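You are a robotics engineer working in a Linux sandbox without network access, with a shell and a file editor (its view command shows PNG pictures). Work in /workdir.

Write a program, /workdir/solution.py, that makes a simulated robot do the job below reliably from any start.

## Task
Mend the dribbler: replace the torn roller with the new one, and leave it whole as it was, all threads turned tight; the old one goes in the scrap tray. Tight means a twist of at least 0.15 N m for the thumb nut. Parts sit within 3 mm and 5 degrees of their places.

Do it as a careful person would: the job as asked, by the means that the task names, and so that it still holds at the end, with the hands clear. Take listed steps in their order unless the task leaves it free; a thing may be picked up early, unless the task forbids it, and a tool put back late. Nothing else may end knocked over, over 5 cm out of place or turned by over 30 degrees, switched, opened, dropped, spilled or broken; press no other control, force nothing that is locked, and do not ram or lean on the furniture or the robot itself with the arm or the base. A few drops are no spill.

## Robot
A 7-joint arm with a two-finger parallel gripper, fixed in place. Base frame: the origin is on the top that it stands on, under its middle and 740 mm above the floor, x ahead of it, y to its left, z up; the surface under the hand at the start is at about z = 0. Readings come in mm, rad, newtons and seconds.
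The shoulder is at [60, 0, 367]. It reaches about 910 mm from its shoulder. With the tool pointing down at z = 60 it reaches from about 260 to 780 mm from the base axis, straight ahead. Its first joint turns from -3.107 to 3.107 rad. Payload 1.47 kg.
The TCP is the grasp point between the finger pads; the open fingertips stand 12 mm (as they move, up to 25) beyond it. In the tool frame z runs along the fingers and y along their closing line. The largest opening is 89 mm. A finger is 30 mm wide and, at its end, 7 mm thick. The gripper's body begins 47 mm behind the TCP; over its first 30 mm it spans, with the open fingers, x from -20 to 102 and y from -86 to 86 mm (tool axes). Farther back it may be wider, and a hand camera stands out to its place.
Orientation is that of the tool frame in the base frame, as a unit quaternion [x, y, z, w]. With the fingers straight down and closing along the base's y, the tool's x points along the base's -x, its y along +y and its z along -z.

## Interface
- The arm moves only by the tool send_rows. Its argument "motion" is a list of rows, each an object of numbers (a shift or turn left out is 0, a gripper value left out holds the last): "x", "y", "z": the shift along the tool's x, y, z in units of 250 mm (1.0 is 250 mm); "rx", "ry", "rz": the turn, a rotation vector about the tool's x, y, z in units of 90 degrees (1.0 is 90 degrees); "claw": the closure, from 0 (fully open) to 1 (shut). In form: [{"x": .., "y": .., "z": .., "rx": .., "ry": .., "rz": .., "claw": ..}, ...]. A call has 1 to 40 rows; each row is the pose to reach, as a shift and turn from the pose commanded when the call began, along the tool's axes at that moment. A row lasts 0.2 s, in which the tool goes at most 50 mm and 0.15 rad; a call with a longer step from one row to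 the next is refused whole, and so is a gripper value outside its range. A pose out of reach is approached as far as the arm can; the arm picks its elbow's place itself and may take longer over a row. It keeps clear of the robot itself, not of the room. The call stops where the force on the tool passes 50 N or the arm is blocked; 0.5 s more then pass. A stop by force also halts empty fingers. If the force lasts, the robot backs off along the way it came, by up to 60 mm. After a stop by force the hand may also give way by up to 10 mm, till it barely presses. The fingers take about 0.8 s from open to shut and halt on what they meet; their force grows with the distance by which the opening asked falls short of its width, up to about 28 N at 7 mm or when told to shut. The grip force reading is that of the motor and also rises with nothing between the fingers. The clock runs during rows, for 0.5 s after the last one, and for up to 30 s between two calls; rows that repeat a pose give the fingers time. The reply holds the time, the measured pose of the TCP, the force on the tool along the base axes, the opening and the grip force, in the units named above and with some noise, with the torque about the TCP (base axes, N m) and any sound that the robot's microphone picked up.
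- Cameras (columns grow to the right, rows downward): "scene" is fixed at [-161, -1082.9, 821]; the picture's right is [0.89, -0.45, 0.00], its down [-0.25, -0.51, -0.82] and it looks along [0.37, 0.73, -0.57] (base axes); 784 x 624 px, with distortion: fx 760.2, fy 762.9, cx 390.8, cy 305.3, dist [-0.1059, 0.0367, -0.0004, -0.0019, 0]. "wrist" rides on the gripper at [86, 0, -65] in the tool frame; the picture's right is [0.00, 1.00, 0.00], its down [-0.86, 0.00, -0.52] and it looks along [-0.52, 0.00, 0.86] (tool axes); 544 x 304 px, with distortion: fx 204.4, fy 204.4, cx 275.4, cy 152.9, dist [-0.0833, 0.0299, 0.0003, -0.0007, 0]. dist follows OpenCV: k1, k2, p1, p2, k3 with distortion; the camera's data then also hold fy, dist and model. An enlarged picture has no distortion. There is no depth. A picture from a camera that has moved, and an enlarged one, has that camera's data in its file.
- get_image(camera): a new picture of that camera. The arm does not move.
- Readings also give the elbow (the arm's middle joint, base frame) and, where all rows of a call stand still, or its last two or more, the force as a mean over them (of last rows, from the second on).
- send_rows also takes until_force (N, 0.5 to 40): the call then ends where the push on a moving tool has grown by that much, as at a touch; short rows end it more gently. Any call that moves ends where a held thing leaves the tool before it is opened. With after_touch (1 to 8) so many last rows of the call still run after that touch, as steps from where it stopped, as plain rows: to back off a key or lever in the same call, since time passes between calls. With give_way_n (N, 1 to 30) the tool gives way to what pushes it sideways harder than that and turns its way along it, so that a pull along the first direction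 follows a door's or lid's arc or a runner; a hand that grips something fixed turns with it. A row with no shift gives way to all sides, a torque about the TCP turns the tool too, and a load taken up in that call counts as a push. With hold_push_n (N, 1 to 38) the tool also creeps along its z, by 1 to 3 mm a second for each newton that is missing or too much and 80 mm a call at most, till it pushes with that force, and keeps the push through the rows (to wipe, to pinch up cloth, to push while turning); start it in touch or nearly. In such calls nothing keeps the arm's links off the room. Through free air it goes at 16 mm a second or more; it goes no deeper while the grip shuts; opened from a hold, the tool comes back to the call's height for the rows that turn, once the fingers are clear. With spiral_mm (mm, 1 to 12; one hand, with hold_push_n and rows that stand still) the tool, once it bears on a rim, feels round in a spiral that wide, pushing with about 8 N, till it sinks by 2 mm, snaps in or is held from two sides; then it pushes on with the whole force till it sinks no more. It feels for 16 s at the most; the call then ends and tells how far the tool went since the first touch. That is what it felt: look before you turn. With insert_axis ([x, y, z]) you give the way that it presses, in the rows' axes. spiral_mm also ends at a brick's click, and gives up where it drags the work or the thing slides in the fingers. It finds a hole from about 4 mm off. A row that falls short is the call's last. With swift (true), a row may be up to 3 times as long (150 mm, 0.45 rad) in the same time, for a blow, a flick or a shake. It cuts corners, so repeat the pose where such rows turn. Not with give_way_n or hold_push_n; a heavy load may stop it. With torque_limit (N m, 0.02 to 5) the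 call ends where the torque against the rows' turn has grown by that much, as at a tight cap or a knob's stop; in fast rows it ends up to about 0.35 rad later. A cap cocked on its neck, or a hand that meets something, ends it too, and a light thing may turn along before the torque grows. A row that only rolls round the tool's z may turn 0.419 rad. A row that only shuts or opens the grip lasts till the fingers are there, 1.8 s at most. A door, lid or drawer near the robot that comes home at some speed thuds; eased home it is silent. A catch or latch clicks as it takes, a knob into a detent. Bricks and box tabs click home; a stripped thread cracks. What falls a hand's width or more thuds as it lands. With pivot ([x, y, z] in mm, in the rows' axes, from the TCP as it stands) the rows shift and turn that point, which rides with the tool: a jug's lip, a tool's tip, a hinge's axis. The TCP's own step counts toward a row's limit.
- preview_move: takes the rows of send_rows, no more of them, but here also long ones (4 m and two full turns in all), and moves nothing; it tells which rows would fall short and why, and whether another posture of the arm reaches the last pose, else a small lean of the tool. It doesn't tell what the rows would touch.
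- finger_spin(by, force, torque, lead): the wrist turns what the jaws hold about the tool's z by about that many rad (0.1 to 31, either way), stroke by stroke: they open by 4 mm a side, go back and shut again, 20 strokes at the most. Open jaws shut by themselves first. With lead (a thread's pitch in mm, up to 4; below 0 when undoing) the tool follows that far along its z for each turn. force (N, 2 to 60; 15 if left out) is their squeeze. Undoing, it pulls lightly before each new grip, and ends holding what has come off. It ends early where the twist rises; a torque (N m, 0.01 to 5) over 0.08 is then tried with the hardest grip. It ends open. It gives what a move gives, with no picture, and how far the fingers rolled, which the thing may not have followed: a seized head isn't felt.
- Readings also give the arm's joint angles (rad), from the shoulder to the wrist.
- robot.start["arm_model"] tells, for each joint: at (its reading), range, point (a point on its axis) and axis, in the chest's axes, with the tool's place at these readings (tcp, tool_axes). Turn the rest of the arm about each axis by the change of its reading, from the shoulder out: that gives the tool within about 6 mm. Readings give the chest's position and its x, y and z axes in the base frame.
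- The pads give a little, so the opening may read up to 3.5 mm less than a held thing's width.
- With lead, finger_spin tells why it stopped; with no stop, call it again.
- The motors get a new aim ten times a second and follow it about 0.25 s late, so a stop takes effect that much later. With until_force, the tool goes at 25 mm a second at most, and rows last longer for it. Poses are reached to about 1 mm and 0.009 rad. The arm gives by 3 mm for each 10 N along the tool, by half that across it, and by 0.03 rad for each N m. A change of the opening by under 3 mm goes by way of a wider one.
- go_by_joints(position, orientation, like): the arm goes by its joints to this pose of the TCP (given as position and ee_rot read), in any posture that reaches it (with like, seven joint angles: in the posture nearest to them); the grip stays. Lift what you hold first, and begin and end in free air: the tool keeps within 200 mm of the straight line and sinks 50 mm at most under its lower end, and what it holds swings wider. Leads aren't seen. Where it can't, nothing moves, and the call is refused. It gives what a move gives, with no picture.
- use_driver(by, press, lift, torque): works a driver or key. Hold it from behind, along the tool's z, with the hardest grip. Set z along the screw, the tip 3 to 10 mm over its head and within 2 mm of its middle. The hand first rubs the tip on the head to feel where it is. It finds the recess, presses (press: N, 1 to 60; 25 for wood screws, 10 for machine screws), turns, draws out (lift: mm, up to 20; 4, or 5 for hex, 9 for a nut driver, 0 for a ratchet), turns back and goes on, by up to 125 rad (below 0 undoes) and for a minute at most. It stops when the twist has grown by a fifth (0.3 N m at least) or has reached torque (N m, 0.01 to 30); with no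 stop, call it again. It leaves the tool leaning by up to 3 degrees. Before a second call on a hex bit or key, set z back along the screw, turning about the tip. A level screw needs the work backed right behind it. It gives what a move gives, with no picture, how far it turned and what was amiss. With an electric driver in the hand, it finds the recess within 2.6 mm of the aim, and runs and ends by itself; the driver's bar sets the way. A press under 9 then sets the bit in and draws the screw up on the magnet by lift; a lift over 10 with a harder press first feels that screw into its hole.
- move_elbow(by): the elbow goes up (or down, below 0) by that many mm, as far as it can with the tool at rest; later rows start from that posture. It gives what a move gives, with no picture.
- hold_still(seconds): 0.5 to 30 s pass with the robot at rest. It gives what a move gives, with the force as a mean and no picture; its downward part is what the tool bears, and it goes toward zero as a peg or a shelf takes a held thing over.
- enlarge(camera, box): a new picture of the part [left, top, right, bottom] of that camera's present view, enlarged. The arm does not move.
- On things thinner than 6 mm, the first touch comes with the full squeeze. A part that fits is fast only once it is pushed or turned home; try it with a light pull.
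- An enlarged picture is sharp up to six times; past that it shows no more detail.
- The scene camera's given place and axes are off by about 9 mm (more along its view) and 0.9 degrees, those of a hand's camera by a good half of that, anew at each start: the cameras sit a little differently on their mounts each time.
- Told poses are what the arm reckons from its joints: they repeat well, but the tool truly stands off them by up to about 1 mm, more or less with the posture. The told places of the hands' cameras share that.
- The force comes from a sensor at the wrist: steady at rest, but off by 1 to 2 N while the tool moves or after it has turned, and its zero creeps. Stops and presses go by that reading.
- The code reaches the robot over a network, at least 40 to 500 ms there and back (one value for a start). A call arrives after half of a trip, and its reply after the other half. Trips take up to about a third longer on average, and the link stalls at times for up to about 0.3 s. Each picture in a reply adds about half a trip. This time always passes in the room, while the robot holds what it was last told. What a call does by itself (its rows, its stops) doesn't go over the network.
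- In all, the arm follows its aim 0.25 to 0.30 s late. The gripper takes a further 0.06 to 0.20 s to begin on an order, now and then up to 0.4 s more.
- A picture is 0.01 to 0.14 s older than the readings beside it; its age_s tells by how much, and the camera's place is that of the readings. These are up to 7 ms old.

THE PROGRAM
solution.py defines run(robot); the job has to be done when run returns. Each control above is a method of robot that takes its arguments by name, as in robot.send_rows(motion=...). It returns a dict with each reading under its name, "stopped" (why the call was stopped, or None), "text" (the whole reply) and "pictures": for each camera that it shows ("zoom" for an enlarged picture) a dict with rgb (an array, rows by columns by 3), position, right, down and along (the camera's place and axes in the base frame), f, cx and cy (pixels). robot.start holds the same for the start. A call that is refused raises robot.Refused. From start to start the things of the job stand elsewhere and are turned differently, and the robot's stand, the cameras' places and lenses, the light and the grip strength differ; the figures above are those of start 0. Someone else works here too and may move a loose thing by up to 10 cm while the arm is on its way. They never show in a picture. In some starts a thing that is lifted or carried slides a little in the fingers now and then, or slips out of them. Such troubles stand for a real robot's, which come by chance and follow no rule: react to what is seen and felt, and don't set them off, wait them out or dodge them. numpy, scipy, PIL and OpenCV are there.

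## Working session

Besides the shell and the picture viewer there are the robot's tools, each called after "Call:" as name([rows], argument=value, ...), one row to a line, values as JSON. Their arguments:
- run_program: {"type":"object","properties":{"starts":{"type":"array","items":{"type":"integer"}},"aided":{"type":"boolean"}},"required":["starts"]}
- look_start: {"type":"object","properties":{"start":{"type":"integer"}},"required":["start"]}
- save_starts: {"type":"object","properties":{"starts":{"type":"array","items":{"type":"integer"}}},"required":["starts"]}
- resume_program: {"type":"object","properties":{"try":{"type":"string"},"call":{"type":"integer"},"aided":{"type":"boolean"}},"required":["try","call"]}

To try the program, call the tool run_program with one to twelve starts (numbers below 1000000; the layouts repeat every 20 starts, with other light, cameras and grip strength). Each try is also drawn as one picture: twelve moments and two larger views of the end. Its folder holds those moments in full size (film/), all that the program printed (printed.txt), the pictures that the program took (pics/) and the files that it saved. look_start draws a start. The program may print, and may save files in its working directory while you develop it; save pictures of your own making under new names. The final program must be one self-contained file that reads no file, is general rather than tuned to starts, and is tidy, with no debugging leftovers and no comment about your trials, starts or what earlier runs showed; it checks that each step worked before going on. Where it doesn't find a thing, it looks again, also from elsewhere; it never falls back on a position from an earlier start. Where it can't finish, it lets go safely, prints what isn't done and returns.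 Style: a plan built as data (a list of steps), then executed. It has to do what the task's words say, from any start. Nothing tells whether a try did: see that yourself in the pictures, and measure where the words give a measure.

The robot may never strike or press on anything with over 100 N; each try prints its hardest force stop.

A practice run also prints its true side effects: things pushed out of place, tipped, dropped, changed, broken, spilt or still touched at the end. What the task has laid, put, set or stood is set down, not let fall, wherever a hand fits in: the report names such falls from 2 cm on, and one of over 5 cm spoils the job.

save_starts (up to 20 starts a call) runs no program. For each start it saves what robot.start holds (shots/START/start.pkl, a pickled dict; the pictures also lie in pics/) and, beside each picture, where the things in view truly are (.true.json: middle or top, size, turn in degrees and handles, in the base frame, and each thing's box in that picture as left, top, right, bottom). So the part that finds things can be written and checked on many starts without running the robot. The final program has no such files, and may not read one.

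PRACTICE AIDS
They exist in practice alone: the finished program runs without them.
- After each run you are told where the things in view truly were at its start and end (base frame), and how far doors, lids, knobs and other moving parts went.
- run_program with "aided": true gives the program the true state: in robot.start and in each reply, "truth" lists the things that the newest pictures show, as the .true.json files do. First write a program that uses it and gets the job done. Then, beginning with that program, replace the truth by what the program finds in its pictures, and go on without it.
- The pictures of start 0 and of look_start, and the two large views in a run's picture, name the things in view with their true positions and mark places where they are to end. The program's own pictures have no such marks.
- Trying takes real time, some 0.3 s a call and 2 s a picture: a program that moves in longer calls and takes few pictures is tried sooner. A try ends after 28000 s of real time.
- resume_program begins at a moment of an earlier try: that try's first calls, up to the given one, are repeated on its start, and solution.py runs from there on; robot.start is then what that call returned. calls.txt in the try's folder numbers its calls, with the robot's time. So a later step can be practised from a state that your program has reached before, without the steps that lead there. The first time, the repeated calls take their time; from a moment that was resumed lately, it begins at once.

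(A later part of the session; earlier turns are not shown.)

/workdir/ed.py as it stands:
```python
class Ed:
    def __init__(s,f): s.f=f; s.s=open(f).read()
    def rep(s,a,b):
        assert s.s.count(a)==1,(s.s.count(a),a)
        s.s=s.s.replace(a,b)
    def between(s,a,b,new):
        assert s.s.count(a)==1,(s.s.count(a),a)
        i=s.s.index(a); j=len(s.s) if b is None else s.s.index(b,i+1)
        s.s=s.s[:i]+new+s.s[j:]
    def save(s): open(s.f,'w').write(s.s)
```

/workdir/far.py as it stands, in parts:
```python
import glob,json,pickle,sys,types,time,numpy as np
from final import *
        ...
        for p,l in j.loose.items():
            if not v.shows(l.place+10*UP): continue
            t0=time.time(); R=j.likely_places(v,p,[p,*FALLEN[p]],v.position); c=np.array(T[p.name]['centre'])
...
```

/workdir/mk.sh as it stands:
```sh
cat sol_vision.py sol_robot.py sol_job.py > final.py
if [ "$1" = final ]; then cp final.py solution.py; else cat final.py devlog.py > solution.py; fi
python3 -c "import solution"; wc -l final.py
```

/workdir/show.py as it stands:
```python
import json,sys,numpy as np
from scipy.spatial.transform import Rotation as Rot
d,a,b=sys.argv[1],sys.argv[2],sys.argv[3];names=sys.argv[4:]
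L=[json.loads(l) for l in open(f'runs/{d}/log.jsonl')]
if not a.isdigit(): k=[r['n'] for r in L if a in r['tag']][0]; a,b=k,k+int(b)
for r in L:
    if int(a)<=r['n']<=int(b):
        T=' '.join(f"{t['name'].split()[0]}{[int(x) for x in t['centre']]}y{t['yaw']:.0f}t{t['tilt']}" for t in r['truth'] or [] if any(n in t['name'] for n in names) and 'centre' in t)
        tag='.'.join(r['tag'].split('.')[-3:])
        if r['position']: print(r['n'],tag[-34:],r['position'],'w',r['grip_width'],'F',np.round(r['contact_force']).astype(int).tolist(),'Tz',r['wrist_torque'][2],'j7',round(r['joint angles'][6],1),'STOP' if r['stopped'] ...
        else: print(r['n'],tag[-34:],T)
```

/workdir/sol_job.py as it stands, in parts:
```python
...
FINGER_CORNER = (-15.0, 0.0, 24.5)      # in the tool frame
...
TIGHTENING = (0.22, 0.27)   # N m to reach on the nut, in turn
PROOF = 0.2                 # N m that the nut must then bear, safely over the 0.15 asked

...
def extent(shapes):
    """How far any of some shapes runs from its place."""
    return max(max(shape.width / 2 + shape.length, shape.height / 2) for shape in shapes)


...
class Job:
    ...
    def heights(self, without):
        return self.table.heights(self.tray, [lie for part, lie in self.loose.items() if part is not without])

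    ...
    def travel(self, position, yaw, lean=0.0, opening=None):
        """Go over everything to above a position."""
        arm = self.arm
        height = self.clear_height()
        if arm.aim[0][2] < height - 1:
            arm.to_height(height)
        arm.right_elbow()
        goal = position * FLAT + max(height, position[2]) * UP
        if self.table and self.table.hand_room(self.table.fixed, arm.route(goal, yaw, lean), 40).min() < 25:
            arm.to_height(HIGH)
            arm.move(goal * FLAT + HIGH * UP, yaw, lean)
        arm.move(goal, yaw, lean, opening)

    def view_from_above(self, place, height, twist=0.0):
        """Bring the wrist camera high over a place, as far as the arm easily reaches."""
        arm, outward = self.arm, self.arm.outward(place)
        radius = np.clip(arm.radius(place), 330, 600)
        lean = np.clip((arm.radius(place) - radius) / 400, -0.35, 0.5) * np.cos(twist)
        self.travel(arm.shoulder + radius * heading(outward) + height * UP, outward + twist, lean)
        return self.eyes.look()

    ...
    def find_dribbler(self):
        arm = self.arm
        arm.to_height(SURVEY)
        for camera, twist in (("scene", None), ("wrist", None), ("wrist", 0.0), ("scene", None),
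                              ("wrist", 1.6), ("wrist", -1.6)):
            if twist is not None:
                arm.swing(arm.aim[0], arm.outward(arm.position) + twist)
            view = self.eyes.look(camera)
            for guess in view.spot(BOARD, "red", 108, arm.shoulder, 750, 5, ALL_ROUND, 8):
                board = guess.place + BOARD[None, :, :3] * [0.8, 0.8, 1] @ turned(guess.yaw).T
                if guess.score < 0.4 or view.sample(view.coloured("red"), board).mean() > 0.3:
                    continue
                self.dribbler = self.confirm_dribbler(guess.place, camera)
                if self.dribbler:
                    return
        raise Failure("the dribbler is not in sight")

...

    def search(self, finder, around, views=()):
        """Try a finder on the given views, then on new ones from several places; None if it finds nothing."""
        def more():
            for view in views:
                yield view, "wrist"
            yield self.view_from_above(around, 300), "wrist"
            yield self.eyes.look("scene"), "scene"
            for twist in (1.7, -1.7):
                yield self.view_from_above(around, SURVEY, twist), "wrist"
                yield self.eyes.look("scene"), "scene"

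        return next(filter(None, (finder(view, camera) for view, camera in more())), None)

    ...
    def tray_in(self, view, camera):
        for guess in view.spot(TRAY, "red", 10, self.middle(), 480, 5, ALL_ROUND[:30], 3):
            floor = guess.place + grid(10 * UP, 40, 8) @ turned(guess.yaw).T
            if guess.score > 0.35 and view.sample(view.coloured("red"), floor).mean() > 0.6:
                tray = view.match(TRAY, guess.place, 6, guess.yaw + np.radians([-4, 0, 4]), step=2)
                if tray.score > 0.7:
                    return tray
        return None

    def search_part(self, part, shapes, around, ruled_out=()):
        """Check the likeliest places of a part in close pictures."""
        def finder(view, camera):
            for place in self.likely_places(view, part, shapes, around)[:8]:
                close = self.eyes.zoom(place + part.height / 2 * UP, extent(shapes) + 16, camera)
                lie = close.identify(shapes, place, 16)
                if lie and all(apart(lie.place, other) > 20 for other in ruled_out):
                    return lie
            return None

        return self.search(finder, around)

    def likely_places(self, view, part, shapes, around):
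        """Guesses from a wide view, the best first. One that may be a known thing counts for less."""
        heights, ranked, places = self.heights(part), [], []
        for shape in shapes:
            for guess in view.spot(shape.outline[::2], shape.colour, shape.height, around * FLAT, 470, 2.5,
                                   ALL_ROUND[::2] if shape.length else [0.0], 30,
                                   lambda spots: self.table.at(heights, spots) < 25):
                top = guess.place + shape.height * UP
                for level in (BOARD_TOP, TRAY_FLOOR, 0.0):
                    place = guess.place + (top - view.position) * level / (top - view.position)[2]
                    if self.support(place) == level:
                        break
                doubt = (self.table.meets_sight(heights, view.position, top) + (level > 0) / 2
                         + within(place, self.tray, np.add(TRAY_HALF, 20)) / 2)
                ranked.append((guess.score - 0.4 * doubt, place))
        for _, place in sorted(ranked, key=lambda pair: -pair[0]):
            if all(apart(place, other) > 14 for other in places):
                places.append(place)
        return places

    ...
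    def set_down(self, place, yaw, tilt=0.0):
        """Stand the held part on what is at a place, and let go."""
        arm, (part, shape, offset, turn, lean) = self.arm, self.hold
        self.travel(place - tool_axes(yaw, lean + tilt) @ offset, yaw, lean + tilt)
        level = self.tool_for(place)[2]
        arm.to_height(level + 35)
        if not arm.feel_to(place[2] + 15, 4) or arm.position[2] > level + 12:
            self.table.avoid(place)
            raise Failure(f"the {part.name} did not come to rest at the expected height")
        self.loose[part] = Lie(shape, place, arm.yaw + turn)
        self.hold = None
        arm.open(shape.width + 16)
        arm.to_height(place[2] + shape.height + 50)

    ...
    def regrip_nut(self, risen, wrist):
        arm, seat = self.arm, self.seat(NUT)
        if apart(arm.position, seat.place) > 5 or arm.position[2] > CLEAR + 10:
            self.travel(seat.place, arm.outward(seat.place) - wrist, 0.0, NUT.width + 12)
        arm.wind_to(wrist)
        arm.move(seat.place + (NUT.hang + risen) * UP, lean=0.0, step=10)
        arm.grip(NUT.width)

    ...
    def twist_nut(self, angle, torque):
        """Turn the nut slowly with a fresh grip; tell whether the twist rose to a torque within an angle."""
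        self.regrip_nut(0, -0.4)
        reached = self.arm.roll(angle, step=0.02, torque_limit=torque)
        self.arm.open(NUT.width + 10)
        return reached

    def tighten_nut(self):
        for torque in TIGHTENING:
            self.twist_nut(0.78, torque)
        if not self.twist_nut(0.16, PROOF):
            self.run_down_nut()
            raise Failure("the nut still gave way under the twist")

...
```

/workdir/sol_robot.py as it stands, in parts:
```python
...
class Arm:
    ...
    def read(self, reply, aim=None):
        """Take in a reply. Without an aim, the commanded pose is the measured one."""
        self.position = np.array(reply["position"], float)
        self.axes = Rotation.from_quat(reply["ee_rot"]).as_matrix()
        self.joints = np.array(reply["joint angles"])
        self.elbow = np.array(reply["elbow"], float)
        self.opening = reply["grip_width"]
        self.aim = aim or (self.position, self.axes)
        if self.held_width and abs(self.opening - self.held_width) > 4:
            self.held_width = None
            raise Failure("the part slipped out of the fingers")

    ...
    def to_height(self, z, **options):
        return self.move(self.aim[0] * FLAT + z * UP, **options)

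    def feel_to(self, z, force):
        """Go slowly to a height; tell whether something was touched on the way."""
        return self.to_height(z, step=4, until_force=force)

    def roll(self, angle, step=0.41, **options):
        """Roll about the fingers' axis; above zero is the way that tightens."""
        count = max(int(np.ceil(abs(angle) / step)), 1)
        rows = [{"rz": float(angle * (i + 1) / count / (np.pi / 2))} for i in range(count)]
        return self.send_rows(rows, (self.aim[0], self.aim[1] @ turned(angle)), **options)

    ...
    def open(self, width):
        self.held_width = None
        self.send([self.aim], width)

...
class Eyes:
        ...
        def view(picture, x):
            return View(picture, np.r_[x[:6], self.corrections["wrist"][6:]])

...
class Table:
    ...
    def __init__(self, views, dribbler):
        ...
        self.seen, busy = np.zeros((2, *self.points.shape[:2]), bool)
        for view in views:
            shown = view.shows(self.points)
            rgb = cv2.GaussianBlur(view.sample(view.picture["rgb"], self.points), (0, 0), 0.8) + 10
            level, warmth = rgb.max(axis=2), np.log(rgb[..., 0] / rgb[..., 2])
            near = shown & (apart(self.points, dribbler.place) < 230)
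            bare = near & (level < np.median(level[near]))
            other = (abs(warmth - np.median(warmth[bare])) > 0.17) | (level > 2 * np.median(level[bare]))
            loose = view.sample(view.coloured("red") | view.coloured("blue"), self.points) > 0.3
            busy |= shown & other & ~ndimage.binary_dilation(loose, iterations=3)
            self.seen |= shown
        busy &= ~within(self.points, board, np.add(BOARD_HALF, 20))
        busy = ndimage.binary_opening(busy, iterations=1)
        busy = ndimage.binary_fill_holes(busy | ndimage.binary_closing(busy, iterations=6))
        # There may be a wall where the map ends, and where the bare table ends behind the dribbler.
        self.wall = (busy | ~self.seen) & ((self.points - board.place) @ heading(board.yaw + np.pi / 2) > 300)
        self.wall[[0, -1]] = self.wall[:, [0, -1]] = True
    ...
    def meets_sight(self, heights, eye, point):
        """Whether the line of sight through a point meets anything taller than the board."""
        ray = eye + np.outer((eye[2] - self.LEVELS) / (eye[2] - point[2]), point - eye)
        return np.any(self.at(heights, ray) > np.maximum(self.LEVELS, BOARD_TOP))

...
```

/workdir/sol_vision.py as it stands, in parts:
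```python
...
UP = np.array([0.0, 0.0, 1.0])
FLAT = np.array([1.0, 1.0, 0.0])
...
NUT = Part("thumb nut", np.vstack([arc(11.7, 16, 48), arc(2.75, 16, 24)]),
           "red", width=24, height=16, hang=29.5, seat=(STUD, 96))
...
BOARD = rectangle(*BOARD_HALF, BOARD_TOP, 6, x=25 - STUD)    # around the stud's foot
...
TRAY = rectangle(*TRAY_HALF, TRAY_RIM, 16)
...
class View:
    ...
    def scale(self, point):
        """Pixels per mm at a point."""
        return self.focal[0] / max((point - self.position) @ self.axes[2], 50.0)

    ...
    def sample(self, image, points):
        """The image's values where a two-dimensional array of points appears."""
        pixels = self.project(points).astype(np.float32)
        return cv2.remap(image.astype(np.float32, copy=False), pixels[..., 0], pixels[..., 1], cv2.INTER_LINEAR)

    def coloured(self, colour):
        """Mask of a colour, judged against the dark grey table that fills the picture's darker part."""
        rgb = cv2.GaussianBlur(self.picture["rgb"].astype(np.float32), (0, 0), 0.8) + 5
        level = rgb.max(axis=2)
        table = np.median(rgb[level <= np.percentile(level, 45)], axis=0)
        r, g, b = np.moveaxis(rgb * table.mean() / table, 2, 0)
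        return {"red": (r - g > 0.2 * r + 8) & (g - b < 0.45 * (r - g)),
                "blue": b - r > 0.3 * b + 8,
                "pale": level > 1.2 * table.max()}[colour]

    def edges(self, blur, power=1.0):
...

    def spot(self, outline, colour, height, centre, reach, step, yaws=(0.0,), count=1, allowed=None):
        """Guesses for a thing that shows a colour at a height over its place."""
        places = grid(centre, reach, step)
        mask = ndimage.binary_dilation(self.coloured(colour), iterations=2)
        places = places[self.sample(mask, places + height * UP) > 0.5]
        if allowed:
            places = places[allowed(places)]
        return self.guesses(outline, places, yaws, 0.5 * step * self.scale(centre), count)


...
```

```bash
cd /workdir; python3 far.py 'runs/027_start437' 'runs/027_start420' 'runs/023*' 'runs/024_start403' > far0.txt 2>&1; cat > e13.py <<'E'
from ed import Ed
e=Ed('sol_vision.py')
e.rep('''    def coloured(self, colour):
        """Mask of a colour, judged against the dark grey table that fills the picture's darker part."""''','''    def coloured(self, *colours):
        """Mask of some colours, judged against the dark grey table that fills the picture's darker part."""''')
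e.rep('''        return {"red": (r - g > 0.2 * r + 8) & (g - b < 0.45 * (r - g)),
                "blue": b - r > 0.3 * b + 8,
                "pale": level > 1.2 * table.max()}[colour]
''','''        masks = {"red": (r - g > 0.2 * r + 8) & (g - b < 0.45 * (r - g)),
                 "blue": b - r > 0.3 * b + 8,
                 "pale": level > 1.2 * table.max()}
        return np.any([masks[colour] for colour in colours], axis=0)
''')
e.rep('''    def spot(self, outline, colour, height,''','''    def spot(self, outline, colours, height,''')
e.rep('''a thing that shows a colour at''','''a thing that shows one of some colours at''')
e.rep('''self.coloured(colour), iterations=2''','''self.coloured(*colours), iterations=2''')
e.save()
e=Ed('sol_robot.py')
e.rep('''view.coloured("red") | view.coloured("blue")''','''view.coloured("red", "blue")''')
e.rep('''        self.opening = reply["grip_width"]
''','''        self.opening = reply["grip_width"]
        self.twist = reply["wrist_torque"][2]
''')
e.save()
e=Ed('sol_job.py')
e.s=e.s.replace('spot(BOARD, "red",','spot(BOARD, ["red"],').replace('spot(TRAY, "red",','spot(TRAY, ["red"],')
e.rep('''        heights, ranked, places = self.heights(part), [], []
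        for shape in shapes:
            for guess in view.spot(shape.outline[::2], shape.colour, shape.height, around * FLAT, 470, 2.5,
''','''        heights, ranked, places = self.heights(part), [], []
        colours = [part.colour, "pale"]     # glare can wash a colour out
        for shape in shapes:
            for guess in view.spot(shape.outline[::2], colours, shape.height, around * FLAT, 470, 2.5,
''')
e.rep('''            yield self.view_from_above(around, 300), "wrist"
''','''            yield self.view_from_above(around, 300, side), "wrist"
''')
e.rep('''    def search(self, finder, around, views=()):''','''    def search(self, finder, around, views=(), side=0.0):''')
e.rep('''        return self.search(finder, around)
''','''        return self.search(finder, around, side=next(self.sides) if ruled_out else 0.0)
''')
e.rep('''PROOF = 0.2                 #''','''PROOF = 0.18                #''')
e.between('''        self.regrip_nut(0, -0.4)''','''    def tighten_nut(self):''','''        arm = self.arm
        self.regrip_nut(0, -0.4)
        stopped, loaded = arm.roll(angle, step=0.02, torque_limit=torque), arm.twist
        arm.open(NUT.width + 10)
        return stopped or loaded - arm.twist > torque

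''')
e.rep('''self.twist_nut(0.16, PROOF)''','''self.twist_nut(0.2, PROOF)''')
e.rep('''        arm.to_height(level + 35)
        if not arm.feel_to(place[2] + 15, 4) or arm.position[2] > level + 12:
''','''        slide = max(shape.height - shape.hang + FINGER_CORNER[2] - 1, 12)    # the most that it can have sunk
        arm.to_height(level + 35)
        if not arm.feel_to(place[2] + 15, 4) or arm.position[2] > level + slide:
''')
e.save()
E
python3 e13.py; sh mk.sh; grep -n 'spot(' *.py | grep -v '^e[0-9]' | grep -v '^final\|^solution\|^t[0-9]\|^vis' | cut -c1-150; python3 far.py 'runs/027_start437' 'runs/027_start420' 'runs/023*' 'runs/024_start403' > far1.txt 2>&1; paste -d'\n' far0.txt far1.txt
```

```text
1378 final.py
gather.py:56:    def spot():
gather.py:68:        L.tag='park'; P=spot(); a.go(P+150*Z,R); held(w); inhand('hand_'+nm,x=x,rad=30+abs(x)*2); a.go(P+(zb+14)*Z); held(w)
room.py:19:            s=j.free_spot(p); j.loose[p]=Lie(p,s-p.length/2*heading(dr.yaw),dr.yaw)
sol_job.py:83:    def free_spot(self, part):
sol_job.py:171:            for guess in view.spot(BOARD, ["red"], 108, arm.shoulder, 750, 5, ALL_ROUND, 8):
sol_job.py:202:            guesses = eyes.look().spot(BOARD, ["red"], 108, self.seat(NUT).place * FLAT, 70, 3,
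sol_job.py:250:        for guess in view.spot(TRAY, ["red"], 10, self.middle(), 480, 5, ALL_ROUND[:30], 3):
sol_job.py:275:            for guess in view.spot(shape.outline[::2], colours, shape.height, around * FLAT, 470, 2.5,
sol_job.py:472:        spot, (_, shape, _, turn, lean) = self.free_spot(part), self.hold
sol_job.py:680:            spot = self.free_spot(self.hold.part)
sol_vision.py:294:    def spot(self, outline, colours, height, centre, reach, step, yaws=(0.0,), count=1, allowed=None):
Still running in the background as job /tmp/bash_jobs.1000/6c9a0bed5e59 (pid 7693).
```

```bash
cd /workdir; paste -d'\n' far0.txt far1.txt; nproc
```

```text
023_start12 p167 thum t0 #0 1s; side t0 #0 21s; driv t0 #0 6s; torn t90 #0 8s
023_start12 p167 thum t0 #0 8s; side t0 #0 19s; driv t0 #0 5s; torn t90 #0 7s
023_start12 p211 thum t0 #4 1s; side t0 #0 20s; driv t0 #0 5s; torn t90 #0 8s
023_start12 p211 thum t0 #0 8s; side t0 #0 19s; driv t0 #0 5s; torn t90 #0 7s
023_start12 p262 thum t0 #4 1s; side t0 #0 20s; driv t0 #0 5s; torn t90 #0 7s
023_start12 p262 thum t0 #0 7s; side t0 #0 18s; driv t0 #0 5s; torn t90 #0 6s
023_start27 p168 thum t0 #0 1s; side t0 #0 19s; driv t0 #0 5s; torn t90 #0 7s; new  t0 #1 0s
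023_start27 p168 thum t0 #2 7s; side t0 #0 17s; driv t0 #0 5s; torn t90 #0 5s; new  t0 #1 6s
023_start27 p222 thum t0 #0 2s; side t0 #0 21s; driv t0 #0 6s; torn t90 #0 7s; new  t0 #1 0s
023_start27 p222 thum t0 #18 7s; side t0 #0 19s; driv t0 #0 5s; torn t90 #0 7s; new  t0 #0 7s
023_start27 p294 thum t0 #0 1s; side t0 #0 22s; driv t0 #0 6s; torn t90 #0 8s; new  t0 #0 0s
023_start27 p294 thum t0 #0 8s; side t0 #0 20s; driv t0 #0 5s; torn t90 #0 7s; new  t0 #0 7s
023_start27 p731 thum t180 #0 1s; torn t90 #26 7s
023_start27 p731 thum t180 #5 7s; torn t90 #26 6s
023_start4 p167 thum t0 #0 1s; side t0 #0 28s; driv t0 #0 8s; torn t90 #0 10s; new  t0 #0 0s
023_start4 p167 thum t0 #0 10s; side t0 #0 25s; driv t0 #0 7s; torn t90 #0 9s; new  t0 #0 9s
023_start4 p204 thum t0 #0 1s; side t0 #0 30s; driv t0 #0 7s; torn t90 #0 10s; new  t0 #0 0s
023_start4 p204 thum t0 #0 11s; side t0 #0 24s; driv t0 #0 7s; torn t90 #0 9s; new  t0 #0 9s
023_start4 p243 thum t0 #0 1s; side t0 #0 29s; driv t0 #0 7s; torn t90 #0 10s; new  t0 #0 0s
023_start4 p243 thum t0 #0 11s; side t0 #0 27s; driv t0 #0 7s; torn t90 #0 9s; new  t0 #0 9s
024_start403 p109 thum t0 #0 1s; new  t0 #0 0s
024_start403 p109 thum t0 #15 8s; new  t0 #0 7s
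027_start420 p123 thum t0 #0 1s; side t169 #0 19s; new  t0 #0 0s
027_start420 p123 thum t0 #21 8s; side t169 #0 19s; new  t0 #0 7s
027_start437 p112 thum t180 #6 1s; new  t0 #0 0s
027_start437 p112 thum t180 #15 8s; new  t0 #0 6s
027_start437 p133 thum t180 #16 1s; new  t0 #0 0s
027_start437 p133 thum t180 #14 7s; new  t0 #0 6s
027_start437 p158 thum t180 #9 1s; new  t0 #0 0s
027_start437 p158 thum t180 #15 7s; new  t0 #0 6s
027_start437 p187 thum t180 #0 1s; new  t0 #0 0s
027_start437 p187 thum t180 #12 8s; new  t0 #0 7s
2
```

```bash
cd /workdir; cat > e14.py <<'E'
from ed import Ed
e=Ed('sol_vision.py')
e.rep('''    def coloured(self, *colours):
        """Mask of some colours,''','''    def coloured(self, colour):
        """Mask of a colour,''')
e.rep('''        masks = {"red": (r - g > 0.2 * r + 8) & (g - b < 0.45 * (r - g)),
                 "blue": b - r > 0.3 * b + 8,
                 "pale": level > 1.2 * table.max()}
        return np.any([masks[colour] for colour in colours], axis=0)
''','''        return {"red": (r - g > 0.2 * r + 8) & (g - b < 0.45 * (r - g)),
                "blue": b - r > 0.3 * b + 8,
                "pale": level > 1.2 * table.max()}[colour]

    def patch_sizes(self, colour):
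        """For each pixel in or by a patch of a colour, the patch's area."""
        patches, _ = ndimage.label(ndimage.binary_dilation(self.coloured(colour), iterations=2))
        return np.bincount(patches.ravel())[patches] * (patches > 0)
''')
e.rep('''    def spot(self, outline, colours, height,''','''    def spot(self, outline, colour, height,''')
e.rep('''a thing that shows one of some colours at''','''a thing that shows a colour at''')
e.rep('''        mask = ndimage.binary_dilation(self.coloured(*colours), iterations=2)
        places = places[self.sample(mask, places + height * UP) > 0.5]
''','''        places = places[self.sample(self.patch_sizes(colour) > 0, places + height * UP) > 0.5]
''')
e.save()
e=Ed('sol_robot.py')
e.rep('''view.coloured("red", "blue")''','''view.coloured("red") | view.coloured("blue")''')
e.save()
e=Ed('sol_job.py')
e.s=e.s.replace('spot(BOARD, ["red"],','spot(BOARD, "red",').replace('spot(TRAY, ["red"],','spot(TRAY, "red",')
e.rep('''        heights, ranked, places = self.heights(part), [], []
        colours = [part.colour, "pale"]     # glare can wash a colour out
        for shape in shapes:
            for guess in view.spot(shape.outline[::2], colours, shape.height, around * FLAT, 470, 2.5,
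''','''        heights, areas, ranked, places = self.heights(part), view.patch_sizes(part.colour), [], []
        for shape in shapes:
            for guess in view.spot(shape.outline[::2], part.colour, shape.height, around * FLAT, 470, 2.5,
''')
e.rep('''                doubt = (self.table.meets_sight(heights, view.position, top) + (level > 0) / 2
''','''                too_large = view.sample(areas, top[None, None]).item() > (3 * extent(shapes) * view.scale(top) + 4) ** 2
                doubt = (self.table.meets_sight(heights, view.position, top) + too_large + (level > 0) / 2
''')
e.rep('''One that may be a known thing counts for less."""''','''One that may be part of something else counts for less."""''')
e.save()
E
python3 e14.py; sh mk.sh; sed 's/if not v.shows(l.place+10\*UP): continue/if not v.shows(l.place+10*UP) or p.name[:4] not in os.environ["P"]: continue/; s/^import glob/import os,glob/' far.py > far2.py; P="thum new " timeout 550 python3 far2.py 'runs/027_start437' 'runs/027_start420' 'runs/023*' 'runs/024_start403'
```

```text
1381 final.py
023_start12 p167 thum t0 #0 1s
023_start12 p211 thum t0 #0 1s
023_start12 p262 thum t0 #0 1s
023_start27 p168 thum t0 #0 1s; new  t0 #1 0s
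023_start27 p222 thum t0 #0 1s; new  t0 #1 0s
023_start27 p294 thum t0 #0 1s; new  t0 #0 0s
023_start27 p731 thum t180 #0 1s
023_start4 p167 thum t0 #0 1s; new  t0 #0 0s
023_start4 p204 thum t0 #0 1s; new  t0 #0 0s
023_start4 p243 thum t0 #0 1s; new  t0 #0 0s
024_start403 p109 thum t0 #0 1s; new  t0 #0 0s
027_start420 p123 thum t0 #0 1s; new  t0 #0 0s
027_start437 p112 thum t180 #0 1s; new  t0 #0 0s
027_start437 p133 thum t180 #9 1s; new  t0 #0 0s
027_start437 p158 thum t180 #0 1s; new  t0 #0 0s
027_start437 p187 thum t180 #0 1s; new  t0 #0 0s
```

```bash
cd /workdir; (P="side driv torn" python3 far2.py 'runs/027_start420' 'runs/023*' > far1.txt 2>&1 &) ; cat devtest.py; sh mk.sh; cat devtest.py >> solution.py; python3 -c "import solution"
```

```text
# ---- test: lay parts the wrong way up, then let the program cope
def tilt_of(job,part):
    job.arm.rest()
    return [(t['tilt'],[int(x) for x in t['centre']]) for t in job.arm.robot.last['truth'] or [] if t['name']==part.name]
def spoil(job, part, times):
    job.take(part)
    _, spot, yaw = job.turning_place(part, FALLEN[part][-1])
    job.set_down(spot, yaw - (job.hold.turn if part.length else 0))
    p=spot
    for k in range(times):
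        if part in (NEW,TORN):
            a=job.arm; job.travel(p,yaw,0,36); a.move(a.aim[0],lean=SLANT); a.move(p+145*UP-16*tool_axes(yaw,SLANT)[:,2]); a.to_height(45)
            a.grip(20); a.to_height(90); a.move(a.aim[0],lean=SLANT-np.pi/2); a.feel_to(15,4); a.open(36); a.to_height(155); a.move(a.aim[0],lean=0)
        else:
            shape = replace(part, corner_at={NUT: -1, GEAR: 2, PLATE: 8}[part], turn=1.92 if part is PLATE else np.pi/2, width=25 if part is PLATE else part.width)
            if k: shape = replace(FALLEN[part][1], corner_at=-3)
            job.tip(Lie(shape, p, yaw))
        t=tilt_of(job,part)
        if t: p=np.array(t[0][1])*FLAT+(0 if k or part is not NUT else -3)*heading(yaw)
    print('spoiled',part.name,t,end='; ')
    job.lose(part, job.middle()+np.r_[np.random.uniform(-60,60,2),0])
_ex=Job.examine
def _e(s,part):
    _ex(s,part); l=s.loose[part]
    print('ex',([part]+FALLEN[part]).index(l.shape),'true',[t[0] for t in tilt_of(s,part)],'n',s.arm.robot.n,end='; ')
Job.examine=_e
def once(part,times):
    done=[]
    def f(job):
        if not done:
            done.append(1); print(); spoil(job,part,times)
    return Step('spoil '+part.name,f)
def before(title,step): PLAN.insert([p[0] for p in PLAN].index(title),step)
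before("put the torn roller in the scrap tray",once(TORN,1))
before("fit the new roller",once(NEW,1))
before("fit the drive gear",once(GEAR,2))
before("fit the side plate",once(PLATE,1))
before("start the thumb nut on its thread",once(NUT,2))
1381 final.py
```

Call:
run_program(starts=[441,445,450,456], aided=true)

```text
start 441: the program ran to its end; ended at 1402 s after 759 calls; force stops 0; side effects: none; picture: runs/028_start441/film.png
truly, at the start (base frame, mm): new roller middle [430.0, -73.0, 28.0], turned -117.0 degrees; drive gear middle [385.0, -145.0, 84.0], turned -45.0 degrees; side plate middle [402.0, -162.0, 98.0], turned -45.0 degrees; thumb nut middle [419.0, -179.0, 104.0], turned -45.0 degrees; torn roller middle [385.0, -145.0, 49.0], turned -45.0 degrees; scrap tray top [313.0, -30.0, 4.0], turned -64.0 degrees; scrap tray middle [313.0, -30.0, 15.0], turned -64.0 degrees; leaflet middle [550.0, 50.0, 133.0], turned -51.0 degrees
truly, at the end (base frame, mm): new roller middle [386.0, -144.0, 49.0], turned 19.0 degrees; drive gear middle [386.0, -145.0, 84.0], turned -147.0 degrees; side plate middle [402.0, -161.0, 98.0], turned -45.0 degrees; thumb nut middle [419.0, -179.0, 104.0], turned -144.0 degrees; torn roller middle [305.0, -356.0, 10.0], turned -146.0 degrees; scrap tray top [316.0, -30.0, 4.0], turned -63.0 degrees; scrap tray middle [316.0, -30.0, 15.0], turned -63.0 degrees; leaflet middle [550.0, 50.0, 133.0], turned -51.0 degrees

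spoiled torn roller [(90, [280, -383, 10])]; ex 1 true [90] n 215; put the torn roller in the scrap tray: the torn roller did not come to rest at the expected height
put the torn roller in the scrap tray: the torn roller did not come to rest at the expected height
put the torn roller in the scrap tray: the torn roller did not come to rest at the expected height
put the torn roller in the scrap tray: the torn roller did not come to rest at the expected height
put the torn roller in the scrap tray: the torn roller did not come to rest at the expected height
put the torn roller in the scrap tray: the torn roller did not come to rest at the expected height

spoiled new roller [(90, [415, -434, 10])]; ex 1 true [90] n 326; ex 0 true [0] n 347; 
spoil drive gear: a pose is out of reach
ex 2 true [90] n 425; ex 0 true [0] n 445; 
spoiled side plate [(169, [408, -436, 5])]; ex 2 true [169] n 509; ex 0 true [0] n 530; 
spoiled thumb nut [(90, [464, -396, 12])]; ex 2 true [90] n 622; ex 2 true [90] n 648; ex 0 true [0] n 669; Not done: put the torn roller in the scrap tray
t 1401.9 calls 759

start 445: the program ran to its end; ended at 1640 s after 812 calls; force stops 0; side effects: none; picture: runs/028_start445/film.png
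truly, at the start (base frame, mm): new roller middle [431.0, -187.0, 28.0], turned -14.0 degrees; drive gear middle [527.0, -145.0, 84.0], turned -45.0 degrees; side plate middle [544.0, -162.0, 98.0], turned -45.0 degrees; thumb nut middle [561.0, -179.0, 104.0], turned -45.0 degrees; torn roller middle [527.0, -145.0, 49.0], turned -45.0 degrees; scrap tray top [409.0, 35.0, 4.0], turned -72.0 degrees; scrap tray middle [409.0, 35.0, 15.0], turned -72.0 degrees; leaflet middle [719.0, 71.0, 133.0], turned -51.0 degrees
truly, at the end (base frame, mm): new roller middle [527.0, -145.0, 49.0], turned -160.0 degrees; drive gear middle [527.0, -145.0, 84.0], turned 64.0 degrees; side plate middle [544.0, -162.0, 98.0], turned -45.0 degrees; thumb nut middle [561.0, -179.0, 104.0], turned -20.0 degrees; torn roller middle [418.0, 38.0, 14.0], turned -84.0 degrees; scrap tray top [409.0, 35.0, 4.0], turned -72.0 degrees; leaflet middle [719.0, 71.0, 133.0], turned -51.0 degrees; scrap tray middle [409.0, 35.0, 15.0], turned -72.0 degrees

spoiled torn roller [(90, [337, -236, 10])]; ex 1 true [90] n 231; ex 1 true [90] n 290; 
spoiled new roller [(90, [348, -269, 10])]; ex 1 true [90] n 358; ex 0 true [180] n 379; 
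spoiled drive gear []; ex 1 true [] n 455; ex 2 true [] n 475; ex 0 true [] n 495; 
spoiled side plate [(169, [354, -210, 5])]; ex 2 true [169] n 563; ex 2 true [169] n 587; ex 0 true [0] n 608; 
spoil thumb nut: the part slipped out of the fingers
ex 1 true [180] n 653; ex 1 true [180] n 677; ex 2 true [90] n 697; ex 0 true [0] n 718; The dribbler is mended and the torn roller is in the scrap tray.
t 1640.0 calls 812

start 450: the program ran to its end; ended at 1390 s after 732 calls; force stops 0; side effects: none; picture: runs/028_start450/film.png
truly, at the start (base frame, mm): new roller middle [82.0, -473.0, 28.0], turned -166.0 degrees; drive gear middle [220.0, -325.0, 84.0], turned -90.0 degrees; side plate middle [220.0, -349.0, 98.0], turned -90.0 degrees; thumb nut middle [220.0, -373.0, 104.0], turned -90.0 degrees; torn roller middle [220.0, -325.0, 49.0], turned -90.0 degrees; scrap tray top [167.0, -173.0, 4.0], turned -67.0 degrees; leaflet middle [381.0, -471.0, 133.0], turned -94.0 degrees; scrap tray middle [167.0, -173.0, 15.0], turned -67.0 degrees
truly, at the end (base frame, mm): new roller middle [220.0, -325.0, 49.0], turned -66.0 degrees; drive gear middle [220.0, -325.0, 84.0], turned -135.0 degrees; side plate middle [220.0, -349.0, 98.0], turned -90.0 degrees; thumb nut middle [158.0, -415.0, 8.0], turned -127.0 degrees; torn roller middle [180.0, -196.0, 14.0], turned -149.0 degrees; scrap tray top [167.0, -173.0, 4.0], turned -67.0 degrees; leaflet middle [381.0, -471.0, 133.0], turned -94.0 degrees; scrap tray middle [167.0, -173.0, 15.0], turned -67.0 degrees

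spoiled torn roller [(90, [70, -579, 10])]; ex 1 true [90] n 186; 
spoiled new roller [(90, [55, -524, 10])]; ex 1 true [90] n 251; ex 1 true [90] n 275; ex 0 true [180] n 295; 
spoil drive gear: a pose is out of reach
ex 2 true [90] n 358; ex 2 true [90] n 382; ex 0 true [0] n 403; 
spoiled side plate [(169, [61, -441, 5])]; ex 2 true [169] n 466; ex 2 true [169] n 491; ex 0 true [0] n 511; 
spoiled thumb nut [(90, [11, -445, 12])]; ex 2 true [90] n 590; ex 2 true [90] n 614; ex 0 true [0] n 635; start the thumb nut on its thread: the part slipped out of the fingers
ex 1 true [180] n 662; start the thumb nut on its thread: the fingers met something on their way down to the thumb nut
ex 1 true [180] n 677; start the thumb nut on its thread: the fingers met something on their way down to the thumb nut
ex 1 true [180] n 692; start the thumb nut on its thread: the fingers met something on their way down to the thumb nut
ex 1 true [180] n 707; start the thumb nut on its thread: the fingers met something on their way down to the thumb nut
ex 1 true [180] n 722; start the thumb nut on its thread: the fingers met something on their way down to the thumb nut
Not done: start the thumb nut on its thread; run the thumb nut down; tighten the thumb nut; check the dribbler with the hand clear
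t 1389.9 calls 732

start 456: the program ran to its end; ended at 658 s after 387 calls; force stops 0; side effects: none; picture: runs/028_start456/film.png
truly, at the start (base frame, mm): new roller middle [648.0, -145.0, 28.0], turned -27.0 degrees; drive gear middle [456.0, -145.0, 84.0], turned -45.0 degrees; side plate middle [473.0, -162.0, 98.0], turned -45.0 degrees; thumb nut middle [490.0, -179.0, 104.0], turned -45.0 degrees; torn roller middle [456.0, -145.0, 49.0], turned -45.0 degrees; scrap tray top [404.0, 1.0, 4.0], turned -21.0 degrees; scrap tray middle [404.0, 1.0, 15.0], turned -21.0 degrees; leaflet middle [587.0, 115.0, 133.0], turned -47.0 degrees
truly, at the end (base frame, mm): new roller middle [254.0, -251.0, 10.0], turned -140.0 degrees; drive gear middle [444.0, -313.0, 7.0], turned -40.0 degrees; side plate middle [324.0, -193.0, 8.0], turned -45.0 degrees; thumb nut middle [376.0, -262.0, 8.0], turned 3.0 degrees; torn roller middle [298.0, -274.0, 10.0], turned -50.0 degrees; scrap tray top [404.0, 1.0, 4.0], turned -21.0 degrees; scrap tray middle [404.0, 1.0, 15.0], turned -21.0 degrees

spoiled torn roller [(90, [273, -307, 10])]; ex 0 true [90] n 176; 
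ex 0 true [0] n 214; spoil new roller: the fingers closed to 0 mm instead of 20 mm
draw back: the arm was stopped: stopped in row 3: the held thing left the tool; the commanded pose is now the measured one
ex 1 true [90] n 245; ex 1 true [90] n 266; ex 1 true [90] n 290; fit the new roller: the slanted hand met something over the new roller
ex 1 true [90] n 307; fit the new roller: the slanted hand met something over the new roller
ex 1 true [90] n 326; fit the new roller: the slanted hand met something over the new roller
ex 1 true [90] n 343; fit the new roller: the slanted hand met something over the new roller
ex 1 true [90] n 359; fit the new roller: the slanted hand met something over the new roller
ex 1 true [90] n 376; fit the new roller: the slanted hand met something over the new roller
Not done: fit the new roller; spoil drive gear; fit the drive gear; spoil side plate; fit the side plate; spoil thumb nut; start the thumb nut on its thread; run the thumb nut down; tighten the thumb nut; check the dribbler with the hand clear
t 658.0 calls 387
```

```bash
cd /workdir; cat far1.txt
```

```text
023_start12 p167 side t0 #0 19s; driv t0 #0 5s; torn t90 #3 6s
023_start12 p211 side t0 #0 20s; driv t0 #0 5s; torn t90 #3 10s
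023_start12 p262 side t0 #0 16s; driv t0 #0 4s; torn t90 #3 6s
023_start27 p168 side t0 #0 16s; driv t0 #1 4s; torn t90 #14 6s
023_start27 p222 side t0 #0 18s; driv t0 #1 5s; torn t90 #2 6s
023_start27 p294 side t0 #0 19s; driv t0 #1 5s; torn t90 #3 7s
023_start27 p731 torn t90 #13 6s
023_start4 p167 side t0 #0 24s; driv t0 #0 6s; torn t90 #5 8s
023_start4 p204 side t0 #0 25s; driv t0 #0 7s; torn t90 #6 12s
023_start4 p243 side t0 #0 36s; driv t0 #0 13s; torn t90 #2 14s
027_start420 p123 side t169 #0 24s
```

```bash
cd /workdir; python3 show.py 028_start441 215 238 torn tray | cut -c1-190; echo; python3 show.py 028_start456 150 215 torn new | cut -c1-190 | grep -v 'look_round.zoom'
```

```text
215 _e.tilt_of.rest [288.4, -377.1, 154.7] w 60.0 F [0, 0, 0] Tz 0.01 j7 2.1  torn[280, -383, 10]y126t90 scrap[313, -30, 15]y-64t0 
216 take_loose.approach.travel [288.5, -377.3, 155.1] w 36.1 F [0, 0, 0] Tz 0.0 j7 1.7  torn[280, -383, 10]y126t90 scrap[313, -30, 15]y-64t0 
217 approach.sight.zoom torn[280, -383, 10]y126t90 scrap[313, -30, 15]y-64t0
218 take.take_loose.approach [288.9, -377.2, 61.9] w 36.1 F [0, 0, 0] Tz 0.01 j7 1.8  torn[280, -383, 10]y126t90 scrap[313, -30, 15]y-64t0 
219 approach.sight.zoom torn[280, -383, 10]y126t90 scrap[313, -30, 15]y-64t0
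220 take.take_loose.approach [288.8, -376.8, 61.8] w 36.1 F [0, 0, 0] Tz 0.0 j7 1.8  torn[280, -383, 10]y126t90 scrap[313, -30, 15]y-64t0 
221 close_on.feel_to.to_height [288.5, -377.3, 25.9] w 36.1 F [0, 0, 0] Tz 0.01 j7 1.9  torn[280, -383, 10]y126t90 scrap[313, -30, 15]y-64t0 
222 take_loose.close_on.grip [288.5, -377.3, 26.0] w 20.0 F [0, 0, 0] Tz 0.01 j7 1.9  torn[280, -383, 10]y126t90 scrap[313, -30, 15]y-64t0 
223 take_loose.sight.zoom torn[280, -383, 10]y126t90 scrap[313, -30, 15]y-64t0
224 take_loose.lift.to_height [289.0, -376.6, 156.3] w 20.0 F [0, 0, 0] Tz 0.0 j7 1.7  torn[280, -383, 140]y125t90 scrap[313, -30, 15]y-64t0 
225 search.view_from_above.travel [387.9, -35.8, 299.7] w 20.0 F [0, 0, 0] Tz -0.01 j7 -0.3  torn[395, -37, 282]y-178t79 scrap[313, -30, 15]y-64t0 
226 search.view_from_above.look torn[395, -37, 282]y-177t79 scrap[313, -30, 15]y-64t0
227 set_down.travel.right_elbow [388.2, -35.9, 299.6] w 20.0 F [0, -1, 0] Tz -0.01 j7 -0.2  torn[395, -37, 282]y-177t79 scrap[313, -30, 15]y-64t0 
228 scrap.set_down.travel [339.2, -32.6, 156.6] w 20.0 F [0, -1, 0] Tz 0.02 j7 -0.4  torn[349, -34, 141]y-101t90 scrap[313, -30, 15]y-64t0 
229 scrap.set_down.to_height [338.9, -32.2, 64.7] w 20.0 F [0, -1, 0] Tz 0.01 j7 0.6  torn[349, -33, 49]y-102t90 scrap[313, -30, 15]y-64t0 
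230 set_down.feel_to.to_height [339.3, -32.4, 55.7] w 20.0 F [-1, 0, 1] Tz -0.02 j7 0.7 STOP torn[349, -34, 40]y-100t90 scrap[314, -30, 15]y-63t0 
231 recover.to_height [339.6, -31.8, 155.9] w 20.0 F [0, 0, 0] Tz -0.01 j7 -0.5  torn[349, -33, 140]y-102t90 scrap[314, -30, 15]y-63t0 
232 view_from_above.travel.right_elbow [339.5, -31.5, 155.5] w 20.0 F [0, 0, 0] Tz 0.0 j7 -0.2  torn[349, -33, 140]y-103t90 scrap[314, -30, 15]y-63t0 
233 search.view_from_above.travel [388.7, -37.6, 300.5] w 20.0 F [-1, 0, 1] Tz -0.03 j7 -0.2  torn[395, -39, 283]y-176t79 scrap[314, -30, 15]y-63t0 
234 search.view_from_above.look torn[395, -38, 283]y-177t79 scrap[314, -30, 15]y-63t0
235 scrap.set_down.travel [339.5, -31.2, 156.5] w 20.0 F [0, 0, 0] Tz 0.0 j7 -0.3  torn[349, -32, 141]y-103t90 scrap[314, -30, 15]y-63t0 
236 scrap.set_down.to_height [339.3, -31.7, 64.1] w 20.0 F [0, 0, -1] Tz 0.0 j7 0.5  torn[349, -33, 48]y-105t90 scrap[314, -30, 15]y-63t0 
237 set_down.feel_to.to_height [339.7, -31.8, 55.6] w 20.0 F [-1, 0, 2] Tz -0.01 j7 0.6 STOP torn[350, -33, 40]y-101t90 scrap[314, -30, 15]y-63t0 
238 recover.to_height [339.0, -31.2, 156.2] w 20.0 F [0, 0, 0] Tz -0.01 j7 -0.4  torn[349, -32, 140]y-104t90 scrap[314, -30, 15]y-63t0 

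150 spoil [285.6, -294.1, 152.7] w 36.1 F [0, -1, 0] Tz 0.09 j7 -2.7  new[648, -145, 28]y-27t0 torn[296, -285, 28]y41t0 
151 spoil.to_height [286.2, -295.1, 44.8] w 36.1 F [0, -1, 0] Tz 0.02 j7 -2.9  new[648, -145, 28]y-27t0 torn[296, -285, 28]y41t0 
152 spoil.grip [286.0, -294.4, 44.6] w 20.1 F [0, 0, 1] Tz 0.06 j7 -2.9  new[648, -145, 28]y-27t0 torn[297, -285, 28]y41t0 
153 spoil.to_height [285.8, -293.6, 89.2] w 20.1 F [0, 0, 0] Tz 0.04 j7 -2.8  new[648, -145, 28]y-27t0 torn[296, -284, 73]y41t0 
154 spoil [286.1, -294.3, 89.6] w 20.1 F [0, 0, 0] Tz 0.01 j7 -0.9  new[648, -145, 28]y-27t0 torn[273, -305, 76]y-66t90 
155 spoil.feel_to.to_height [285.3, -294.4, 29.4] w 20.1 F [0, 0, 0] Tz -0.02 j7 -0.9 STOP new[648, -145, 28]y-27t0 torn[273, -305, 15]y-63t90 
156 spoil.open [285.3, -294.4, 29.4] w 36.1 F [0, 0, 0] Tz -0.02 j7 -0.9  new[648, -145, 28]y-27t0 torn[273, -307, 10]y131t90 
157 spoil.to_height [285.3, -293.9, 154.2] w 36.1 F [0, 0, 0] Tz -0.02 j7 -0.9  new[648, -145, 28]y-27t0 torn[273, -307, 10]y131t90 
158 spoil [286.4, -293.9, 154.9] w 36.1 F [0, 0, 0] Tz -0.01 j7 -1.7  new[648, -145, 28]y-27t0 torn[273, -307, 10]y131t90 
159 spoil.tilt_of.rest [286.3, -293.8, 154.7] w 36.1 F [0, 0, 0] Tz -0.01 j7 -1.7  new[648, -145, 28]y-27t0 torn[273, -307, 10]y131t90 
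160 examine.look_round.travel [533.2, -218.3, 154.6] w 60.0 F [0, -1, 0] Tz 0.0 j7 -2.2  new[648, -145, 28]y-27t0 torn[273, -307, 10]y131t90 
162 examine.look_round.travel [533.3, -218.8, 154.4] w 60.0 F [0, -1, 0] Tz -0.01 j7 -0.4  new[648, -145, 28]y-27t0 torn[273, -307, 10]y131t90 
164 look_round.travel.right_elbow [533.2, -218.2, 155.3] w 60.0 F [0, -1, 0] Tz -0.01 j7 -0.1  new[648, -145, 28]y-27t0 torn[273, -307, 10]y131t90 
165 examine.look_round.travel [533.4, -218.5, 154.8] w 60.0 F [-1, 0, 1] Tz -0.01 j7 1.8  new[648, -145, 28]y-27t0 torn[273, -307, 10]y131t90 
167 search.view_from_above.travel [533.1, -218.7, 299.8] w 60.0 F [0, 0, 0] Tz 0.01 j7 -0.1  new[648, -145, 28]y-27t0 torn[273, -307, 10]y131t90 
168 search.view_from_above.look new[648, -145, 28]y-27t0 torn[273, -307, 10]y131t90
169 search.finder.zoom new[648, -145, 28]y-27t0 torn[273, -307, 10]y131t90
170 examine.look_round.travel [647.1, -144.5, 154.8] w 60.0 F [0, 0, 1] Tz -0.01 j7 -2.0  new[648, -145, 28]y-27t0 torn[273, -307, 10]y131t90 
172 examine.look_round.travel [647.6, -144.3, 154.9] w 60.0 F [0, 0, 0] Tz 0.0 j7 -0.1  new[648, -145, 28]y-27t0 torn[273, -307, 10]y131t90 
174 examine.look_round.travel [647.7, -144.0, 154.9] w 60.0 F [0, -1, 0] Tz -0.01 j7 1.7  new[648, -145, 28]y-27t0 torn[273, -307, 10]y131t90 
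176 _e.tilt_of.rest [647.7, -144.0, 154.9] w 60.0 F [0, 0, 0] Tz -0.01 j7 1.7  new[648, -145, 28]y-27t0 torn[273, -307, 10]y131t90 
177 approach.travel.right_elbow [647.0, -144.0, 155.4] w 60.0 F [0, -1, 0] Tz -0.01 j7 1.8  new[648, -145, 28]y-27t0 torn[273, -307, 10]y131t90 
178 take_loose.approach.travel [647.9, -145.0, 154.7] w 36.1 F [0, 0, 0] Tz 0.01 j7 0.0  new[648, -145, 28]y-27t0 torn[273, -307, 10]y131t90 
179 approach.sight.zoom new[648, -145, 28]y-27t0 torn[273, -307, 10]y131t90
180 take.take_loose.approach [648.7, -145.4, 98.4] w 36.1 F [0, -1, 0] Tz 0.0 j7 0.0  new[648, -145, 28]y-27t0 torn[273, -307, 10]y131t90 
181 approach.sight.zoom new[648, -145, 28]y-27t0 torn[273, -307, 10]y131t90
182 take.take_loose.approach [647.9, -145.3, 98.0] w 36.1 F [0, 0, 0] Tz -0.01 j7 0.0  new[648, -145, 28]y-27t0 torn[273, -307, 10]y131t90 
183 close_on.feel_to.to_height [647.6, -145.2, 59.4] w 36.1 F [0, 0, 0] Tz 0.01 j7 0.0  new[648, -145, 28]y-27t0 torn[273, -307, 10]y131t90 
184 take_loose.close_on.grip [647.7, -145.2, 59.2] w 20.1 F [0, 0, 0] Tz 0.0 j7 0.0  new[648, -145, 28]y-27t0 torn[273, -307, 10]y131t90 
185 take_loose.sight.zoom new[648, -145, 28]y-27t0 torn[273, -307, 10]y131t90
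186 take_loose.lift.to_height [647.6, -144.7, 189.2] w 20.1 F [0, 0, 0] Tz 0.01 j7 0.0  new[648, -145, 158]y-27t0 torn[273, -307, 10]y131t90 
187 search.view_from_above.travel [400.5, -1.1, 299.8] w 20.1 F [0, 0, 0] Tz 0.01 j7 -0.1  new[401, -1, 269]y-13t0 torn[273, -307, 10]y131t90 
188 search.view_from_above.look new[401, -1, 269]y-13t0 torn[273, -307, 10]y131t90
189 scrap.set_down.travel [401.7, 0.9, 188.5] w 20.1 F [0, -1, 0] Tz 0.0 j7 -0.0  new[402, 1, 158]y-13t0 torn[273, -307, 10]y131t90 
190 scrap.set_down.to_height [401.7, 1.2, 98.1] w 20.1 F [0, 1, -1] Tz 0.02 j7 0.1  new[402, 1, 67]y-13t0 torn[273, -307, 10]y131t90 
191 set_down.feel_to.to_height [401.9, 1.8, 62.9] w 20.1 F [0, 0, 0] Tz 0.0 j7 0.1 STOP new[402, 2, 32]y-13t0 torn[273, -307, 10]y131t90 
192 scrap.set_down.open [401.8, 1.8, 62.9] w 36.1 F [0, 0, 0] Tz -0.01 j7 0.1  new[402, 2, 32]y-13t0 torn[273, -307, 10]y131t90 
193 scrap.set_down.to_height [401.1, 1.2, 110.3] w 36.1 F [0, 0, 0] Tz -0.01 j7 0.0  new[402, 2, 32]y-13t0 torn[273, -307, 10]y131t90 
194 view_from_above.travel.to_height [401.3, 1.2, 155.2] w 36.1 F [0, 0, 0] Tz -0.01 j7 -0.0  new[402, 2, 32]y-13t0 torn[273, -307, 10]y131t90 
195 search.view_from_above.travel [402.8, 0.3, 300.6] w 36.1 F [1, 0, 0] Tz 0.0 j7 -0.1  new[402, 2, 32]y-13t0 torn[273, -307, 10]y131t90 
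196 search.view_from_above.look new[402, 2, 32]y-13t0 torn[273, -307, 10]y131t90
197 take_loose.approach.travel [652.4, -155.2, 156.3] w 36.1 F [0, 0, 0] Tz -0.01 j7 0.0  new[402, 2, 32]y-13t0 torn[273, -307, 10]y131t90 
198 approach.sight.zoom new[402, 2, 32]y-13t0 torn[273, -307, 10]y131t90
199 examine.look_round.travel [651.7, -154.7, 155.5] w 60.0 F [0, 0, 0] Tz -0.01 j7 -1.8  new[402, 2, 32]y-13t0 torn[273, -307, 10]y131t90 
201 examine.look_round.travel [652.1, -155.6, 155.4] w 60.0 F [0, 0, 0] Tz -0.01 j7 0.0  new[402, 2, 32]y-13t0 torn[273, -307, 10]y131t90 
203 examine.look_round.travel [651.6, -155.7, 154.6] w 60.0 F [0, 0, 1] Tz -0.02 j7 1.8  new[402, 2, 32]y-13t0 torn[273, -307, 10]y131t90 
205 search.view_from_above.travel [640.2, -152.1, 300.6] w 60.0 F [0, 0, 0] Tz -0.01 j7 -0.0  new[402, 2, 32]y-13t0 torn[273, -307, 10]y131t90 
206 search.view_from_above.look new[402, 2, 32]y-13t0 torn[273, -307, 10]y131t90
207 search.finder.zoom new[402, 2, 32]y-13t0 torn[273, -307, 10]y131t90
208 examine.look_round.travel [399.5, 0.4, 154.7] w 60.0 F [0, 0, 0] Tz -0.02 j7 -2.0  new[402, 2, 32]y-13t0 torn[273, -307, 10]y131t90 
210 examine.look_round.travel [399.7, 0.8, 155.1] w 60.0 F [0, 0, 0] Tz -0.02 j7 -0.0  new[402, 2, 32]y-13t0 torn[273, -307, 10]y131t90 
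212 examine.look_round.travel [398.9, 0.7, 154.7] w 60.0 F [0, 0, 1] Tz -0.02 j7 2.0  new[402, 2, 32]y-13t0 torn[273, -307, 10]y131t90 
214 _e.tilt_of.rest [398.9, 0.7, 154.7] w 60.0 F [0, 0, 1] Tz -0.02 j7 2.0  new[402, 2, 32]y-13t0 torn[273, -307, 10]y131t90 
215 take_loose.approach.travel [402.4, 1.3, 154.7] w 36.1 F [0, 0, -1] Tz -0.01 j7 -0.0  new[402, 2, 32]y-13t0 torn[273, -307, 10]y131t90 
```

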